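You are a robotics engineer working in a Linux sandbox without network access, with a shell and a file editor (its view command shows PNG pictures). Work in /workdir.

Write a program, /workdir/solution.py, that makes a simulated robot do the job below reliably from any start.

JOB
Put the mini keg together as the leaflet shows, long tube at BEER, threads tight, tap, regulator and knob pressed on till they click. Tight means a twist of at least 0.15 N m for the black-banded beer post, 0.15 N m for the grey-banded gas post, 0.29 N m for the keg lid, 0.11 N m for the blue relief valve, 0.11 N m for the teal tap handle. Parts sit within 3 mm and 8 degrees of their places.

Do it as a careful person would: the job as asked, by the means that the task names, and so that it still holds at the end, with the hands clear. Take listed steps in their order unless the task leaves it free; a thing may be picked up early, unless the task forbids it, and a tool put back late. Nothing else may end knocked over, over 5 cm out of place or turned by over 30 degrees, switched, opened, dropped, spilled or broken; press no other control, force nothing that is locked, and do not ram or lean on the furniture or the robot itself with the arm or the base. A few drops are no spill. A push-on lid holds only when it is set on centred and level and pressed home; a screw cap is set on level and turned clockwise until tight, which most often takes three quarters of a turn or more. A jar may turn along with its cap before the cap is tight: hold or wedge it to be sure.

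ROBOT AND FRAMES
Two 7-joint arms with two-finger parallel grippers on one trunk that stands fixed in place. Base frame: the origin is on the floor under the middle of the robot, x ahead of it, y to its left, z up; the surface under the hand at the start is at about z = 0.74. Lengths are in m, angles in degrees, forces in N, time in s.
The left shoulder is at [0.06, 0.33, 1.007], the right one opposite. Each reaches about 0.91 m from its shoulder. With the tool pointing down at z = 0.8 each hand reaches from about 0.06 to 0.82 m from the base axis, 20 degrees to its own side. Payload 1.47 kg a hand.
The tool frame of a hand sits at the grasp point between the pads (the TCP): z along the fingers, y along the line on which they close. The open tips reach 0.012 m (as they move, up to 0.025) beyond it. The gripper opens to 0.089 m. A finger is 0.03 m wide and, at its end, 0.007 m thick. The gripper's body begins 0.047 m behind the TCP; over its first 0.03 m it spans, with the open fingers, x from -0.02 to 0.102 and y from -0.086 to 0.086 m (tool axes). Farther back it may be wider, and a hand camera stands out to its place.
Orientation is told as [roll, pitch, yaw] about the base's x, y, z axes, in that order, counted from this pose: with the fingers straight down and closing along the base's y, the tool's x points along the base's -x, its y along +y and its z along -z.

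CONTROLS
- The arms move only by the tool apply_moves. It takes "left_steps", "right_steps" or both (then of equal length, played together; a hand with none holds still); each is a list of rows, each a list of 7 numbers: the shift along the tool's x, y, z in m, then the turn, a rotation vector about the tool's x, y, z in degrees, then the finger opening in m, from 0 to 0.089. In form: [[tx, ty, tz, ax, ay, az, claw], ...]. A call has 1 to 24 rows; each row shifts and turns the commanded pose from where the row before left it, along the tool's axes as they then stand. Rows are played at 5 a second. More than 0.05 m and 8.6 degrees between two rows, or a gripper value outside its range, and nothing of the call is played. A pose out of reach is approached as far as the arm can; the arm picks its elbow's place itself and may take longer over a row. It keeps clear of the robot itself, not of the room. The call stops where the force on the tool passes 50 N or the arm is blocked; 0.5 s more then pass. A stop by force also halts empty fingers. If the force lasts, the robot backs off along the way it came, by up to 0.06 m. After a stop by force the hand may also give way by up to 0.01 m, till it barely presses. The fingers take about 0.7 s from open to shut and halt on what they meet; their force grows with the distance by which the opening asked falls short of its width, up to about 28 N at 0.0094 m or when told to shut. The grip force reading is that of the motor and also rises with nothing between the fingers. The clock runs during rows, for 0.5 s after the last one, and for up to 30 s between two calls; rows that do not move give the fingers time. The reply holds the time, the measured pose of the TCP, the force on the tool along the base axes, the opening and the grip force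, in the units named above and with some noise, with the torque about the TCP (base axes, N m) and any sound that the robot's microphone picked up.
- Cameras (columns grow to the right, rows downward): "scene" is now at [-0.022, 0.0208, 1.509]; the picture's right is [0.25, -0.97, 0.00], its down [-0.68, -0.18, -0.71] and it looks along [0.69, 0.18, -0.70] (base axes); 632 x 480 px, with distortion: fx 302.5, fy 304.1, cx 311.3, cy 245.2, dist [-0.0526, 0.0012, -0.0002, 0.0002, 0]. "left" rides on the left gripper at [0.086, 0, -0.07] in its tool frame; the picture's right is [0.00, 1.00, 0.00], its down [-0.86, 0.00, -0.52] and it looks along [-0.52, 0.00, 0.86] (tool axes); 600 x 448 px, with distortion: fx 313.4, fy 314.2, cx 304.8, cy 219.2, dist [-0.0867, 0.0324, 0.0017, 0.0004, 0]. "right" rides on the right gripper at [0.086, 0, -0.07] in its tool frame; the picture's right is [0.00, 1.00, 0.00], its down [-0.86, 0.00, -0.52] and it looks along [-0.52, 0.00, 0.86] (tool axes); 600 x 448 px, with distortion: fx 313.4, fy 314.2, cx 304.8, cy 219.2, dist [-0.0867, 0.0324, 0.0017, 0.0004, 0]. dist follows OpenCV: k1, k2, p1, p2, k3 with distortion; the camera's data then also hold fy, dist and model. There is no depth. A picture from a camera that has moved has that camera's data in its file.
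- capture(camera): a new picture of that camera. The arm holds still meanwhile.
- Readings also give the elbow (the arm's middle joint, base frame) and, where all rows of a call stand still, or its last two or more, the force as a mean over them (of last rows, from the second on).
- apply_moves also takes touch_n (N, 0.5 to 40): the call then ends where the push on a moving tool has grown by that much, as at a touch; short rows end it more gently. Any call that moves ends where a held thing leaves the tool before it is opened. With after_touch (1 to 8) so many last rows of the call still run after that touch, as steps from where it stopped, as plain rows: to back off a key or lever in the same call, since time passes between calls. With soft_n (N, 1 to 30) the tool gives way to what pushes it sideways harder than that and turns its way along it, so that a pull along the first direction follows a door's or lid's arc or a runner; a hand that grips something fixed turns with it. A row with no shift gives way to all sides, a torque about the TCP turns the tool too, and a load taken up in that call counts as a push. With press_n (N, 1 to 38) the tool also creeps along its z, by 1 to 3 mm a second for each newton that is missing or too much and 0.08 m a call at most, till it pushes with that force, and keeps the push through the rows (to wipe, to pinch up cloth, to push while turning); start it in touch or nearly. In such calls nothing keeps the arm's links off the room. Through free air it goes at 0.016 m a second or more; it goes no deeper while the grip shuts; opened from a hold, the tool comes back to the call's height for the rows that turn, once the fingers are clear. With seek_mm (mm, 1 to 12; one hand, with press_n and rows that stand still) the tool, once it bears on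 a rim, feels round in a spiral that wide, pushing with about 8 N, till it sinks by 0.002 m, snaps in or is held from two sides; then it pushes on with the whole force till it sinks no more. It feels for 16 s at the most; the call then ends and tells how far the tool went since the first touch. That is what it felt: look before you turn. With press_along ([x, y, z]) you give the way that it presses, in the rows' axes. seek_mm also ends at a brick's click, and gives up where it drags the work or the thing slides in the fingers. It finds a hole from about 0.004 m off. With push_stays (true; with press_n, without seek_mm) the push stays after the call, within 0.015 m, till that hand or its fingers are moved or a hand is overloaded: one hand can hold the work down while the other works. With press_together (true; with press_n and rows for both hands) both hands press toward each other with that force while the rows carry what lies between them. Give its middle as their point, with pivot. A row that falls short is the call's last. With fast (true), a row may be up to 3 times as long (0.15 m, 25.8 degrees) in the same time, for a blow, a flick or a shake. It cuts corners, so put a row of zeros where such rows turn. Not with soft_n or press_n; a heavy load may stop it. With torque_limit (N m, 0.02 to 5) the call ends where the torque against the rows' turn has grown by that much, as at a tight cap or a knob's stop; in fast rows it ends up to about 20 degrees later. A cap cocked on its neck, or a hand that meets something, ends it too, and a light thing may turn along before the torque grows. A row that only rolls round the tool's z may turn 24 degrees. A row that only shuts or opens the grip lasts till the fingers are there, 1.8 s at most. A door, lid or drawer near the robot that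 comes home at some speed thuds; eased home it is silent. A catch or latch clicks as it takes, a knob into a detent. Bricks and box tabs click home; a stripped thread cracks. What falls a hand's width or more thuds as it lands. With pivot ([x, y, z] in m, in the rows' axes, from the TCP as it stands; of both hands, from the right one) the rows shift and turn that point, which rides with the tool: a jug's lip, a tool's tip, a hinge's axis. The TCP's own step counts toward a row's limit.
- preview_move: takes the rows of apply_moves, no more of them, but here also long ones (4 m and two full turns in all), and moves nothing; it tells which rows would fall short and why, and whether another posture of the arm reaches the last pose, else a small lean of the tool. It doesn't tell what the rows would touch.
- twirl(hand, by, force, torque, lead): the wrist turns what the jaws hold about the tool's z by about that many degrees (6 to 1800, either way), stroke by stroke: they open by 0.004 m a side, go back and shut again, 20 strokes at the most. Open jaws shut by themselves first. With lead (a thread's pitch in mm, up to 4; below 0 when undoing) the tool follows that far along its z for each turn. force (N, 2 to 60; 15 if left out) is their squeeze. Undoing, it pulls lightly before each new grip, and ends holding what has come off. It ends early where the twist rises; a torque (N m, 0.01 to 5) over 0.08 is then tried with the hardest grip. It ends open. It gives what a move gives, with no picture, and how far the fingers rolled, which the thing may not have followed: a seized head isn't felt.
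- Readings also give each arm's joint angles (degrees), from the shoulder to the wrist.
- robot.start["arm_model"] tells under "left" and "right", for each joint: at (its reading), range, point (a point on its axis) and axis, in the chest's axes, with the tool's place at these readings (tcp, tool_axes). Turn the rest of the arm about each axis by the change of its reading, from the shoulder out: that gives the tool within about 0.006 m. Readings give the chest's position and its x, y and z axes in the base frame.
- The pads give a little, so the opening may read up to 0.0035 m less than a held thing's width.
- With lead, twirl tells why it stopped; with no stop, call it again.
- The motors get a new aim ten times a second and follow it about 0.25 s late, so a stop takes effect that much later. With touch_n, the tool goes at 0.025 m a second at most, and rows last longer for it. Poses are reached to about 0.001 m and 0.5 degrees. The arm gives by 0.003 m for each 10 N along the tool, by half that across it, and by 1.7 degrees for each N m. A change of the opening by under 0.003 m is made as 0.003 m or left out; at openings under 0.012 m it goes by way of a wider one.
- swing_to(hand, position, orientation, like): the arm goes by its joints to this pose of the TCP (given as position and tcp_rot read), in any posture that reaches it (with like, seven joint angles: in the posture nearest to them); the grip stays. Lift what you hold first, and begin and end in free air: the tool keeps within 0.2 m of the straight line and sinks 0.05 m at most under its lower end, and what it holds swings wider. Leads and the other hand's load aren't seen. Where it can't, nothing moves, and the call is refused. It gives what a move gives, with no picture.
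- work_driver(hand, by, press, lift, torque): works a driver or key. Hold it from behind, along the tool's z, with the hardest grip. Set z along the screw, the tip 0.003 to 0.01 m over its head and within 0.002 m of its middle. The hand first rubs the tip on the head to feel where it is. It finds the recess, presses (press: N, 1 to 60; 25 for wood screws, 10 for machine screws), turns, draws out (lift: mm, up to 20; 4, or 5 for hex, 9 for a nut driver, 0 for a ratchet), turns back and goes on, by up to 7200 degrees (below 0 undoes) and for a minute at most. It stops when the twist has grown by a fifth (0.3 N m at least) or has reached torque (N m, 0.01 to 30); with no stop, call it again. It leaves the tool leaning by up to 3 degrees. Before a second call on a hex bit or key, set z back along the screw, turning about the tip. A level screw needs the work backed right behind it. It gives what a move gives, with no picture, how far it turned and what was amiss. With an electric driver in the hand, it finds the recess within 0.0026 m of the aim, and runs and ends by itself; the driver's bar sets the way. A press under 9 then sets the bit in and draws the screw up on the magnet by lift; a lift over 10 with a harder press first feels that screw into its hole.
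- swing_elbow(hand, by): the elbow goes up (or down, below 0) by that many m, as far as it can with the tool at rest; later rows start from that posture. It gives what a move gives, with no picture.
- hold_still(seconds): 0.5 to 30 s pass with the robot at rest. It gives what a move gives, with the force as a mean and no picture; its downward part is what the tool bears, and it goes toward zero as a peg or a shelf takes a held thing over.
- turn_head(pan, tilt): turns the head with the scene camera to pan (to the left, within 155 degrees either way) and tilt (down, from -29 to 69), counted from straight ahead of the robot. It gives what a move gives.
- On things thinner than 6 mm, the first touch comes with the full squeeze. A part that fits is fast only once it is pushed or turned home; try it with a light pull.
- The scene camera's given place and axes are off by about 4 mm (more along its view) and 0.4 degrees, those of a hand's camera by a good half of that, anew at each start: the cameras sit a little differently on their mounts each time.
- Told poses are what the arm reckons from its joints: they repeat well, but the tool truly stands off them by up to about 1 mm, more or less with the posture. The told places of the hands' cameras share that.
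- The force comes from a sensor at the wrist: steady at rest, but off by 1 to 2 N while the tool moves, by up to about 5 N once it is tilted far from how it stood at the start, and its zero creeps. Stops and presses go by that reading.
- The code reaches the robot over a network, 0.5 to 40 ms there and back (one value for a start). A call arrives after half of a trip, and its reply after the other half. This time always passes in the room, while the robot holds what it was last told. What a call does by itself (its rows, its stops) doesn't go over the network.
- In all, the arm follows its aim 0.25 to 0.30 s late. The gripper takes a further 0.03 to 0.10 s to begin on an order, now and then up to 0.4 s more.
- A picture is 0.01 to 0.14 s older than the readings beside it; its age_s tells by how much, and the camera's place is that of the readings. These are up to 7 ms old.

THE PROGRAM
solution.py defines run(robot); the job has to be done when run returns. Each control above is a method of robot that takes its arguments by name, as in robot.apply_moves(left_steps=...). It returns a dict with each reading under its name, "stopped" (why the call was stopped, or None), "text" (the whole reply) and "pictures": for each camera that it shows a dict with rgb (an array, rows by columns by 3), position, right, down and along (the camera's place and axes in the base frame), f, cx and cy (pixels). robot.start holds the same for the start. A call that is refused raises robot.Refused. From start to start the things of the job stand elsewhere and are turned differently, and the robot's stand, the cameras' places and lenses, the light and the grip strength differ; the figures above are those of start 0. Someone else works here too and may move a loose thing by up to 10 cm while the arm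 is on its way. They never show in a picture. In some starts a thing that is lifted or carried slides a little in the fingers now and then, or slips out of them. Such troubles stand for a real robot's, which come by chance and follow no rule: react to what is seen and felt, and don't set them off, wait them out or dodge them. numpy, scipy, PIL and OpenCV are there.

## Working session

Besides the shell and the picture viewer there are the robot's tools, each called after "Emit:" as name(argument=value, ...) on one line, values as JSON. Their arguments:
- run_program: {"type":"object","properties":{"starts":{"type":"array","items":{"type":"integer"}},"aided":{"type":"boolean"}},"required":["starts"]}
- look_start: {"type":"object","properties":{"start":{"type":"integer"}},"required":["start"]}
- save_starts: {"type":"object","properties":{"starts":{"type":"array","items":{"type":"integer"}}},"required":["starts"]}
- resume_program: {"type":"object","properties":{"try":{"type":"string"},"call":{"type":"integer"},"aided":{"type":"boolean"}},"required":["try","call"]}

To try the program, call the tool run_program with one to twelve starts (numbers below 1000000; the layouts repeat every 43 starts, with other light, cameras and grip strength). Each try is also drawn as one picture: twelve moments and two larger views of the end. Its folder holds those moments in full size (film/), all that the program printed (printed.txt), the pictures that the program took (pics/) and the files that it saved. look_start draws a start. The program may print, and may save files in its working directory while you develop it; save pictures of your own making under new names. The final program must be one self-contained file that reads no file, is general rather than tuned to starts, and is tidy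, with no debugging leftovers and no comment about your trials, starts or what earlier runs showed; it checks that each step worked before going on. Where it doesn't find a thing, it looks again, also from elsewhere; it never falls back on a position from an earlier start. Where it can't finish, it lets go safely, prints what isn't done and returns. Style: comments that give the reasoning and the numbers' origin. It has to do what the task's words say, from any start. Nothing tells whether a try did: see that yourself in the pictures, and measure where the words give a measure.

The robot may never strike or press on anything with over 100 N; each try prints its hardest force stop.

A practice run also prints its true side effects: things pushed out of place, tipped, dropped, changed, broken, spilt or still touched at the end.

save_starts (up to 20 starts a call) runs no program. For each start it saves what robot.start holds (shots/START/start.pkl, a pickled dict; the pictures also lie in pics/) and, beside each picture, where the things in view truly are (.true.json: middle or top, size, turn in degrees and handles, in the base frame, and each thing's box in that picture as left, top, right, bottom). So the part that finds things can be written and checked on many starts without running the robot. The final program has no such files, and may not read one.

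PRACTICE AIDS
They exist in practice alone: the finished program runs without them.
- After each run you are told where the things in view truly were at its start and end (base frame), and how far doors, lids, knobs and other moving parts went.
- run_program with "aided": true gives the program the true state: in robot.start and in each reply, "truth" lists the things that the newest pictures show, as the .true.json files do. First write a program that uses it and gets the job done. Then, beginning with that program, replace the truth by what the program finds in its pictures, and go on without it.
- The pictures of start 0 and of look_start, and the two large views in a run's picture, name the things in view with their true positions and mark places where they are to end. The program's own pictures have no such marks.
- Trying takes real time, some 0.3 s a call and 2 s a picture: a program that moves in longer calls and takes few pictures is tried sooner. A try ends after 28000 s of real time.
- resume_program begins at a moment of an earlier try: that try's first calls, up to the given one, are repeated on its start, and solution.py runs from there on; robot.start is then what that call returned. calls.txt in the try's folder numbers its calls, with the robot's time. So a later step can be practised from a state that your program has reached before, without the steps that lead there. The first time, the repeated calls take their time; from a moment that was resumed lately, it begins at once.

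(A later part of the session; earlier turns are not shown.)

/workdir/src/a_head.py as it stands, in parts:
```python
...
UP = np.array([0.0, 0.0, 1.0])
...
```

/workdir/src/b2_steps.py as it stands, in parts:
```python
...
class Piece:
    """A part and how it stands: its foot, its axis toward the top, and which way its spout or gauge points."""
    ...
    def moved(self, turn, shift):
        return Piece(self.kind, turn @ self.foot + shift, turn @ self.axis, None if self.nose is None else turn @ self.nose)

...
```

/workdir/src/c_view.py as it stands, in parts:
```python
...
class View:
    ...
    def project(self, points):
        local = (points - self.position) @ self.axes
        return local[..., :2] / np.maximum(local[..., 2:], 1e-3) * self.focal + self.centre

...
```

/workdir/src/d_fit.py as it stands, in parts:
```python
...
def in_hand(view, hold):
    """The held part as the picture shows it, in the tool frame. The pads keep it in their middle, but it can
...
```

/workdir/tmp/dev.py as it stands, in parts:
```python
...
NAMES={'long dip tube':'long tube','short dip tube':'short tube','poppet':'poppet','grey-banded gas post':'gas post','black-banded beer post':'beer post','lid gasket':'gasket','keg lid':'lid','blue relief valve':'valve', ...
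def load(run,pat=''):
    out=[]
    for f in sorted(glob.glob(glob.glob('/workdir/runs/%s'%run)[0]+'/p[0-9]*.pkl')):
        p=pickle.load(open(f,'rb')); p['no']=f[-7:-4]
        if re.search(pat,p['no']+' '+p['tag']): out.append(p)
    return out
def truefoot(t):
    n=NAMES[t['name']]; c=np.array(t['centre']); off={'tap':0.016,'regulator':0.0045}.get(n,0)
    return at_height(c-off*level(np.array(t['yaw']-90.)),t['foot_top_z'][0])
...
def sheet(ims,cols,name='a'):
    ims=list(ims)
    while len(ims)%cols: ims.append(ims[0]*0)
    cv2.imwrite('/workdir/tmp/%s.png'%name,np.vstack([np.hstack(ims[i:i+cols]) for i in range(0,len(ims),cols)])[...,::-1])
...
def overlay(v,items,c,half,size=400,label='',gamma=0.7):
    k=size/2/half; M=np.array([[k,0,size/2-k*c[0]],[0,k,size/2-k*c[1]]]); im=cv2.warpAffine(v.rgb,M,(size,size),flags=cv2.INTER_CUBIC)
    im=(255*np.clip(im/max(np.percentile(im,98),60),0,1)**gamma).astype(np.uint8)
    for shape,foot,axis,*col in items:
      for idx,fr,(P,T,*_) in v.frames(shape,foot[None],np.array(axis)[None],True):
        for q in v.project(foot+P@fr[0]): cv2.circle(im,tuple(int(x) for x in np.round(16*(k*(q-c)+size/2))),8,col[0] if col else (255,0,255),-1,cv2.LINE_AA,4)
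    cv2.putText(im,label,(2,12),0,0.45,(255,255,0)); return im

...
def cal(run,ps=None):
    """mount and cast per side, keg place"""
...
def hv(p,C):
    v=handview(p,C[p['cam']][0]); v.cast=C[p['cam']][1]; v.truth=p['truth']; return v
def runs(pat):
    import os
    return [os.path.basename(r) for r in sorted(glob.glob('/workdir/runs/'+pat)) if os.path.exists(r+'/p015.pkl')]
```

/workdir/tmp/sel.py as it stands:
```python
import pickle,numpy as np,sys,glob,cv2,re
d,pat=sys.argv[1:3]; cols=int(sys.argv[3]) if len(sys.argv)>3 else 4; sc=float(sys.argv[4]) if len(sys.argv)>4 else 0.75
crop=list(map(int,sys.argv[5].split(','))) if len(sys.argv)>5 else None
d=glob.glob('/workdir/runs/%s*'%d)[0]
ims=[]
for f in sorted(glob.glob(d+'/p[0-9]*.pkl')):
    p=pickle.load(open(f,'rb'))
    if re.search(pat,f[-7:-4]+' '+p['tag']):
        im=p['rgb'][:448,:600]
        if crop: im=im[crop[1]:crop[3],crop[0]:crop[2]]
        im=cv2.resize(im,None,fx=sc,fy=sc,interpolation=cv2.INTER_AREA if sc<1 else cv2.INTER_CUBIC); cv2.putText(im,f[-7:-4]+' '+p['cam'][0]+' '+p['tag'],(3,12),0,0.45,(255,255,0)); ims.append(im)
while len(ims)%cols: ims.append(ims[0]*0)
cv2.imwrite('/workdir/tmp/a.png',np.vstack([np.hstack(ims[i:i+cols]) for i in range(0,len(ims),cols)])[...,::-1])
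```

```bash
cd /workdir; cat tmp/dev.py; python3 tmp/sel.py 027_start2 'view_keg' 4 0.7
```

```text
import pickle,glob,sys,re,time
for _f in sorted(glob.glob('/workdir/src/[a-y]*_*.py')): exec(open(_f).read())
np.set_printoptions(precision=4,suppress=True,linewidth=200)
NAMES={'long dip tube':'long tube','short dip tube':'short tube','poppet':'poppet','grey-banded gas post':'gas post','black-banded beer post':'beer post','lid gasket':'gasket','keg lid':'lid','blue relief valve':'valve','black beer tap':'tap','grey gas regulator':'regulator','teal tap handle':'handle','yellow pressure knob':'knob'}
def load(run,pat=''):
    out=[]
    for f in sorted(glob.glob(glob.glob('/workdir/runs/%s'%run)[0]+'/p[0-9]*.pkl')):
        p=pickle.load(open(f,'rb')); p['no']=f[-7:-4]
        if re.search(pat,p['no']+' '+p['tag']): out.append(p)
    return out
def truefoot(t):
    n=NAMES[t['name']]; c=np.array(t['centre']); off={'tap':0.016,'regulator':0.0045}.get(n,0)
    return at_height(c-off*level(np.array(t['yaw']-90.)),t['foot_top_z'][0])
def crop(v,shape,foot,axis=UP,size=260,half=None,draw=True,label=''):
    axis=np.array(axis,float); mid=foot+axis*shape.height/2; c=v.project(mid); d=np.linalg.norm(mid-v.position)
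    half=half or 1.25*np.hypot(shape.radius,shape.height/2)/d*v.focal[0]+4; k=size/2/half
    M=np.array([[k,0,size/2-k*c[0]],[0,k,size/2-k*c[1]]]); im=cv2.warpAffine(v.rgb,M,(size,size),flags=cv2.INTER_CUBIC)
    im=(255*np.clip(im/max(np.percentile(im,98),60),0,1)**0.8).astype(np.uint8)
    if draw:
      for idx,fr,(P,T,*_) in v.frames(shape,foot[None],axis[None],True):
        for q in v.project(foot+P@fr[0]): cv2.circle(im,tuple(int(x) for x in np.round(16*(k*(q-c)+size/2))),8,(255,0,255),-1,cv2.LINE_AA,4)
    cv2.putText(im,label,(2,12),0,0.4,(255,255,0)); return im
def sheet(ims,cols,name='a'):
    ims=list(ims)
    while len(ims)%cols: ims.append(ims[0]*0)
    cv2.imwrite('/workdir/tmp/%s.png'%name,np.vstack([np.hstack(ims[i:i+cols]) for i in range(0,len(ims),cols)])[...,::-1])
def local(v,shape,foot,r=0.008,axis=UP):
    for rad,st,fine in ((r,0.0007,False),(0.0012,0.0003,True),(0.0003,0.0001,True)):
        F=foot+square_grid(rad,st); s,_=v.match(shape,F,axis,fine); foot=F[s.argmax()]
    return foot,s.max()
def kegtruth(ps):
    for p in ps:
        for t in p['truth'] or []:
            if t['name']=='mini keg': return np.array([*t['centre'][:2],0.9])
def calib(ps,k,shapes=None,verbose=False):
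    vs=[View(p) for p in ps]; S=shapes or (PORT,NECK,PORT); mount=np.zeros(6); kp=np.array([k[0],k[1],0.])
    pts=lambda kp:[np.array([kp[0],kp[1],0.9])+s*0.068*level(np.array(90+kp[2])) for s in (-1,0,1)]
    for it in range(2):
        obs=[]
        for v in vs:
            v.remount(mount)
            for i,(sh,f) in enumerate(zip(S,pts(kp))):
                g,s=local(v,sh,f,0.009 if it==0 else 0.002); px=v.project(g+UP*sh.height)
                if s>0.25 and 10<px[0]<590 and 10<px[1]<(270 if abs(px[0]-300)<60 else 330): obs.append((v,i,px,s))
        def res(x):
            r=[]
            for v,i,px,s in obs:
                v.remount(x[:6]); r+=list((v.project(pts(x[6:])[i]+UP*S[i].height)-px)/0.5)
            return np.r_[r,x[:3]/0.003,x[3:6]/0.005]
        o=least_squares(res,np.r_[mount,kp],x_scale=[.001]*8+[.1],loss='soft_l1'); mount,kp=o.x[:6],o.x[6:]
    r=res(o.x)[:-6]*0.5
    if verbose: print('mount',mount*1000,'keg',(kp[:2]-k[:2])*1000,'%.2f'%kp[2],'n',len(obs),'rms %.2f'%r.std(),'s',np.round([o_[3] for o_ in obs],2))
    return mount,kp,vs
def frame_of(rpy): return Rotation.from_euler('xyz', rpy, degrees=True).as_matrix() @ np.diag([-1.,1,-1])
def handview(p,m):
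    r=p['read']; h=p['cam']; R=frame_of(r[h+'_tcp_rot']); v=View(p,m,(np.array(r[h+"_position"]),R))
    for b in finger_boxes(r[h+'_finger_gap']): v.hide(corners(b+np.array([[-1],[1]])*0.001)@R.T+r[h+'_position'])
    return v
def alltruth(ps):
    T={}
    for p in ps:
        for t in p['truth']:
            if t['name'] in NAMES: T[(t['name'],tuple(t['centre']))]=t
    return list(T.values())
def keg_at(p):
    k=Keg(); k.place=p['keg'].copy()
    for st in STEPS[:len(STEPS)-p['todo']]:
        if st.kind!='gasket': k.tops[st.site]=(FLANGE,DECK) if 'tube' in st.kind else (SHAPES[st.kind],st.home)
    return k
def overlay(v,items,c,half,size=400,label='',gamma=0.7):
    k=size/2/half; M=np.array([[k,0,size/2-k*c[0]],[0,k,size/2-k*c[1]]]); im=cv2.warpAffine(v.rgb,M,(size,size),flags=cv2.INTER_CUBIC)
    im=(255*np.clip(im/max(np.percentile(im,98),60),0,1)**gamma).astype(np.uint8)
    for shape,foot,axis,*col in items:
      for idx,fr,(P,T,*_) in v.frames(shape,foot[None],np.array(axis)[None],True):
        for q in v.project(foot+P@fr[0]): cv2.circle(im,tuple(int(x) for x in np.round(16*(k*(q-c)+size/2))),8,col[0] if col else (255,0,255),-1,cv2.LINE_AA,4)
    cv2.putText(im,label,(2,12),0,0.45,(255,255,0)); return im

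def recal(run,ps=None):
    """mounts as the present code would find them"""
    import os
    f='/workdir/tmp/mount_%s.pkl'%run
    if os.path.exists(f): return pickle.load(open(f,'rb'))
    ps=ps or load(run); out={}
    for side in('right','left'):
        mine=[p for p in ps if p['cam']==side][:7]; vs=[handview(p,np.zeros(6)) for p in mine]; k=Keg(); k.place=mine[3]['keg'].copy()
        out[side]=k.calibrate(vs[:3],finger_tip(vs[3:])); out[side+'keg']=k.place
    pickle.dump(out,open(f,'wb')); return out

def cal(run,ps=None):
    """mount and cast per side, keg place"""
    import os
    f='/workdir/tmp/cal_%s.pkl'%run
    if os.path.exists(f): return pickle.load(open(f,'rb'))
    ps=ps or load(run); out={}
    for side in('right','left'):
        mine=[p for p in ps if p['cam']==side][:7]; vs=[handview(p,np.zeros(6)) for p in mine]; k=Keg(); k.place=mine[3]['keg'].copy()
        m=k.calibrate(vs[:3],finger_tip(vs[3:])); out[side]=(m,k.cast(vs[:3])); out['keg']=k.place
    pickle.dump(out,open(f,'wb')); return out
def hv(p,C):
    v=handview(p,C[p['cam']][0]); v.cast=C[p['cam']][1]; v.truth=p['truth']; return v
def runs(pat):
    import os
    return [os.path.basename(r) for r in sorted(glob.glob('/workdir/runs/'+pat)) if os.path.exists(r+'/p015.pkl')]
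```

View /workdir/tmp/a.png

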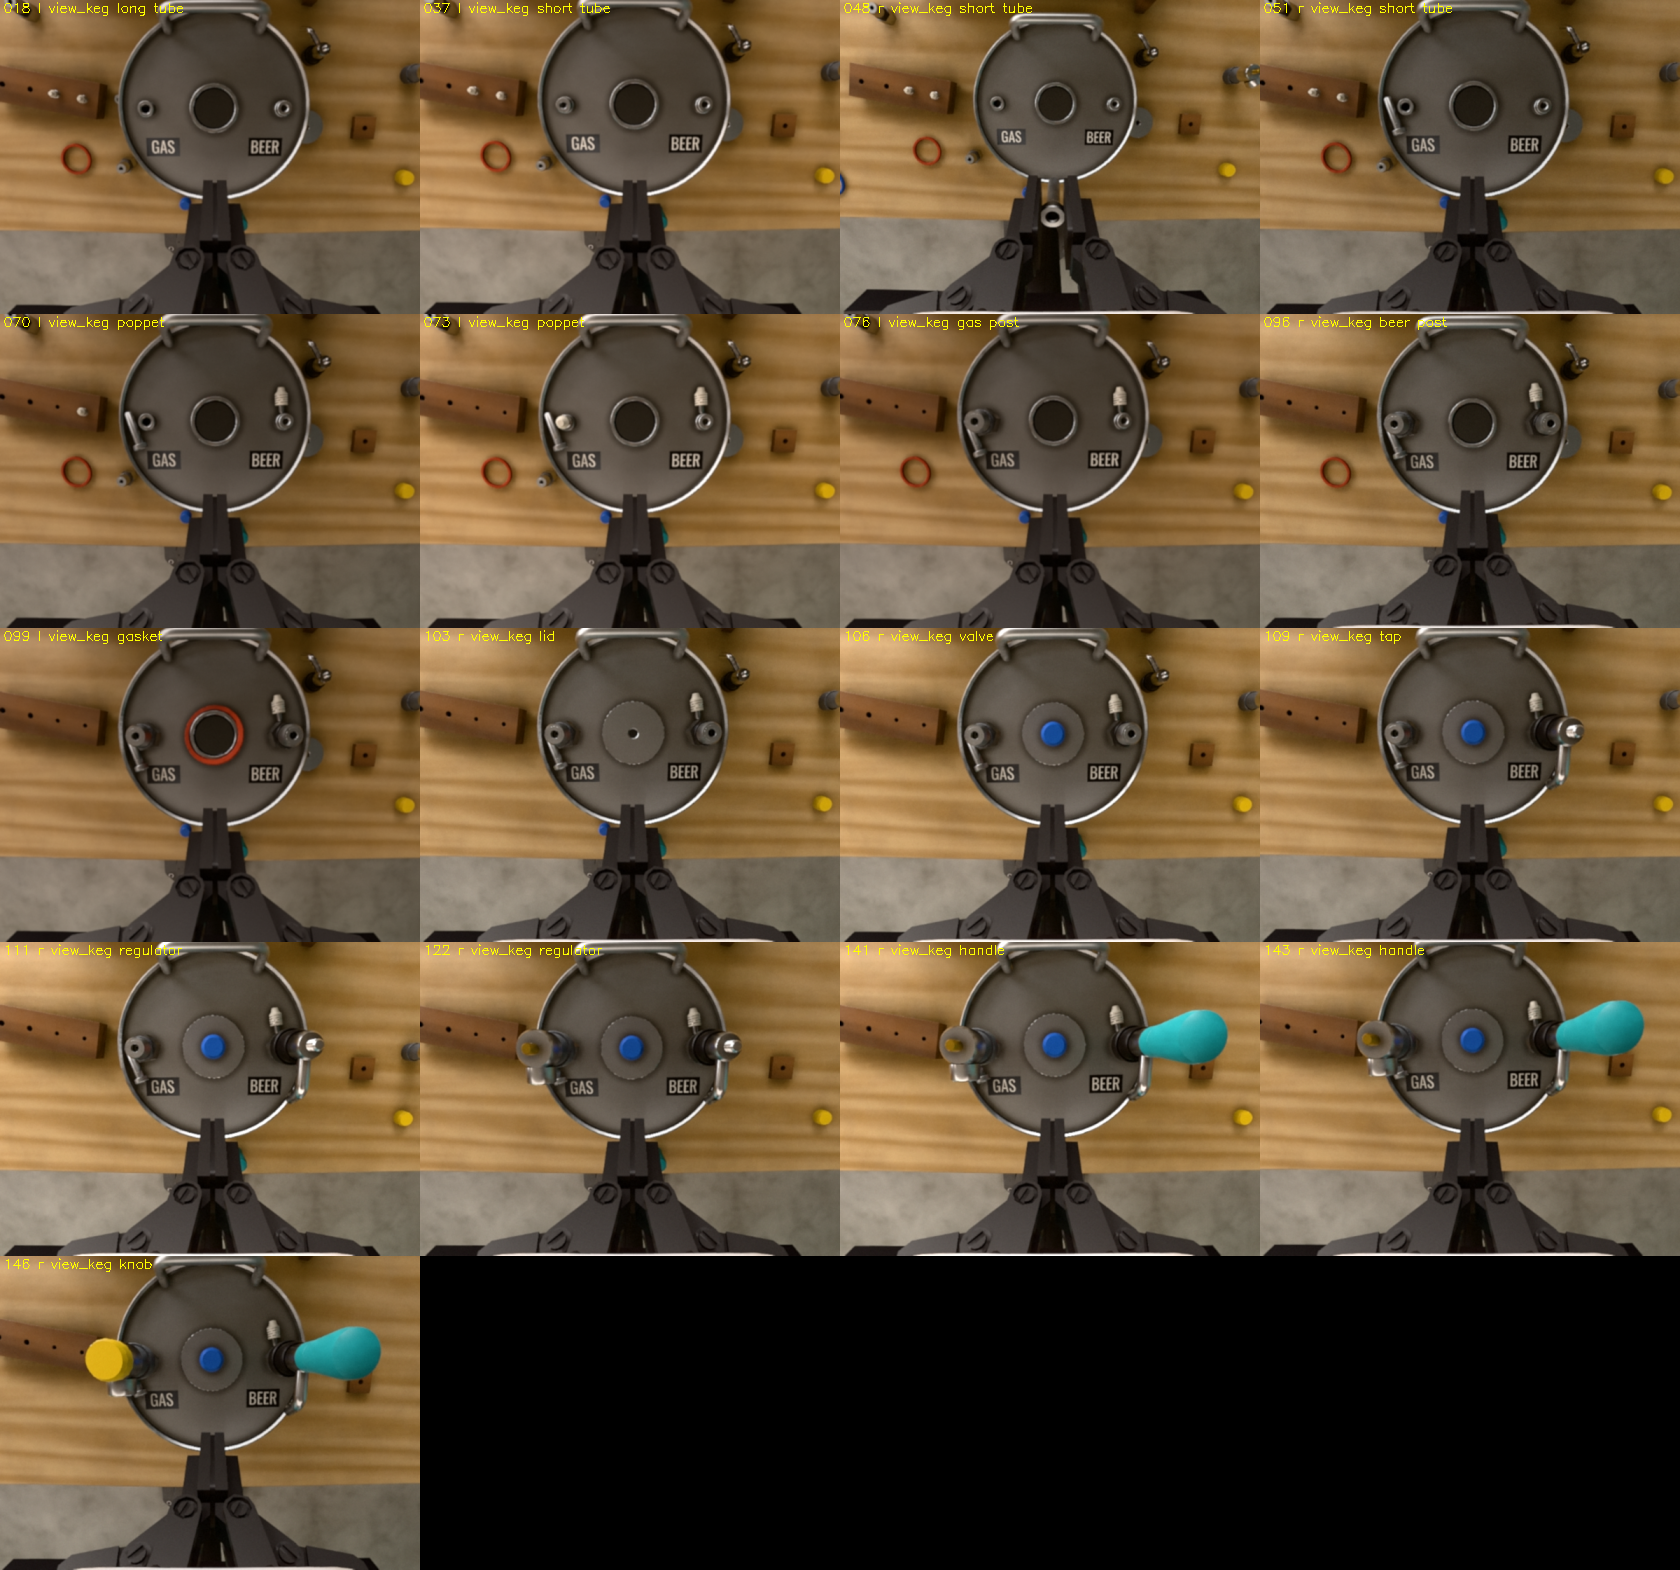

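```bash
cd /workdir; cat > tmp/t43.py <<'EOF'
exec(open('/workdir/tmp/dev.py').read())
ims=[]
for run in sys.argv[2:]:
  for run in runs(run):
    C=cal(run)
    for p in load(run,'sight '+sys.argv[1]):
        v=hv(p,C); kind,foot,axis,nose=p['held']; pos,R=v.hand
        class H: pass
        h=H(); h.piece=Piece(kind,foot,axis,nose); h.lowest=p['lowest']
        r=in_hand(v,h); w=r.moved(R,pos); w0=h.piece.moved(R,pos)
        tt=[t for t in p['truth'] if NAMES.get(t['name'])==kind and np.linalg.norm(np.array(t['centre'])-w.middle)<0.04]
        e=(R.T@(truefoot(tt[0])+UP*w.shape.height/2-w.middle)*1000).round(1) if tt else None
        c=v.project(w0.middle); half=max(45,w.shape.radius*4500)
        ims.append(overlay(v,[],c,half,260,'%s %s'%(run[4:],p['no'])))
        ims.append(overlay(v,[(w.shape,w.foot,w.axis),(w0.shape,w0.foot,w0.axis,(0,255,0))],c,half,260,'%s %s'%(((r.foot-foot)*1000).round(1),e)))
sheet(ims,6)
EOF
python3 tmp/t43.py poppet '027*'
```

```text
(no output)
```

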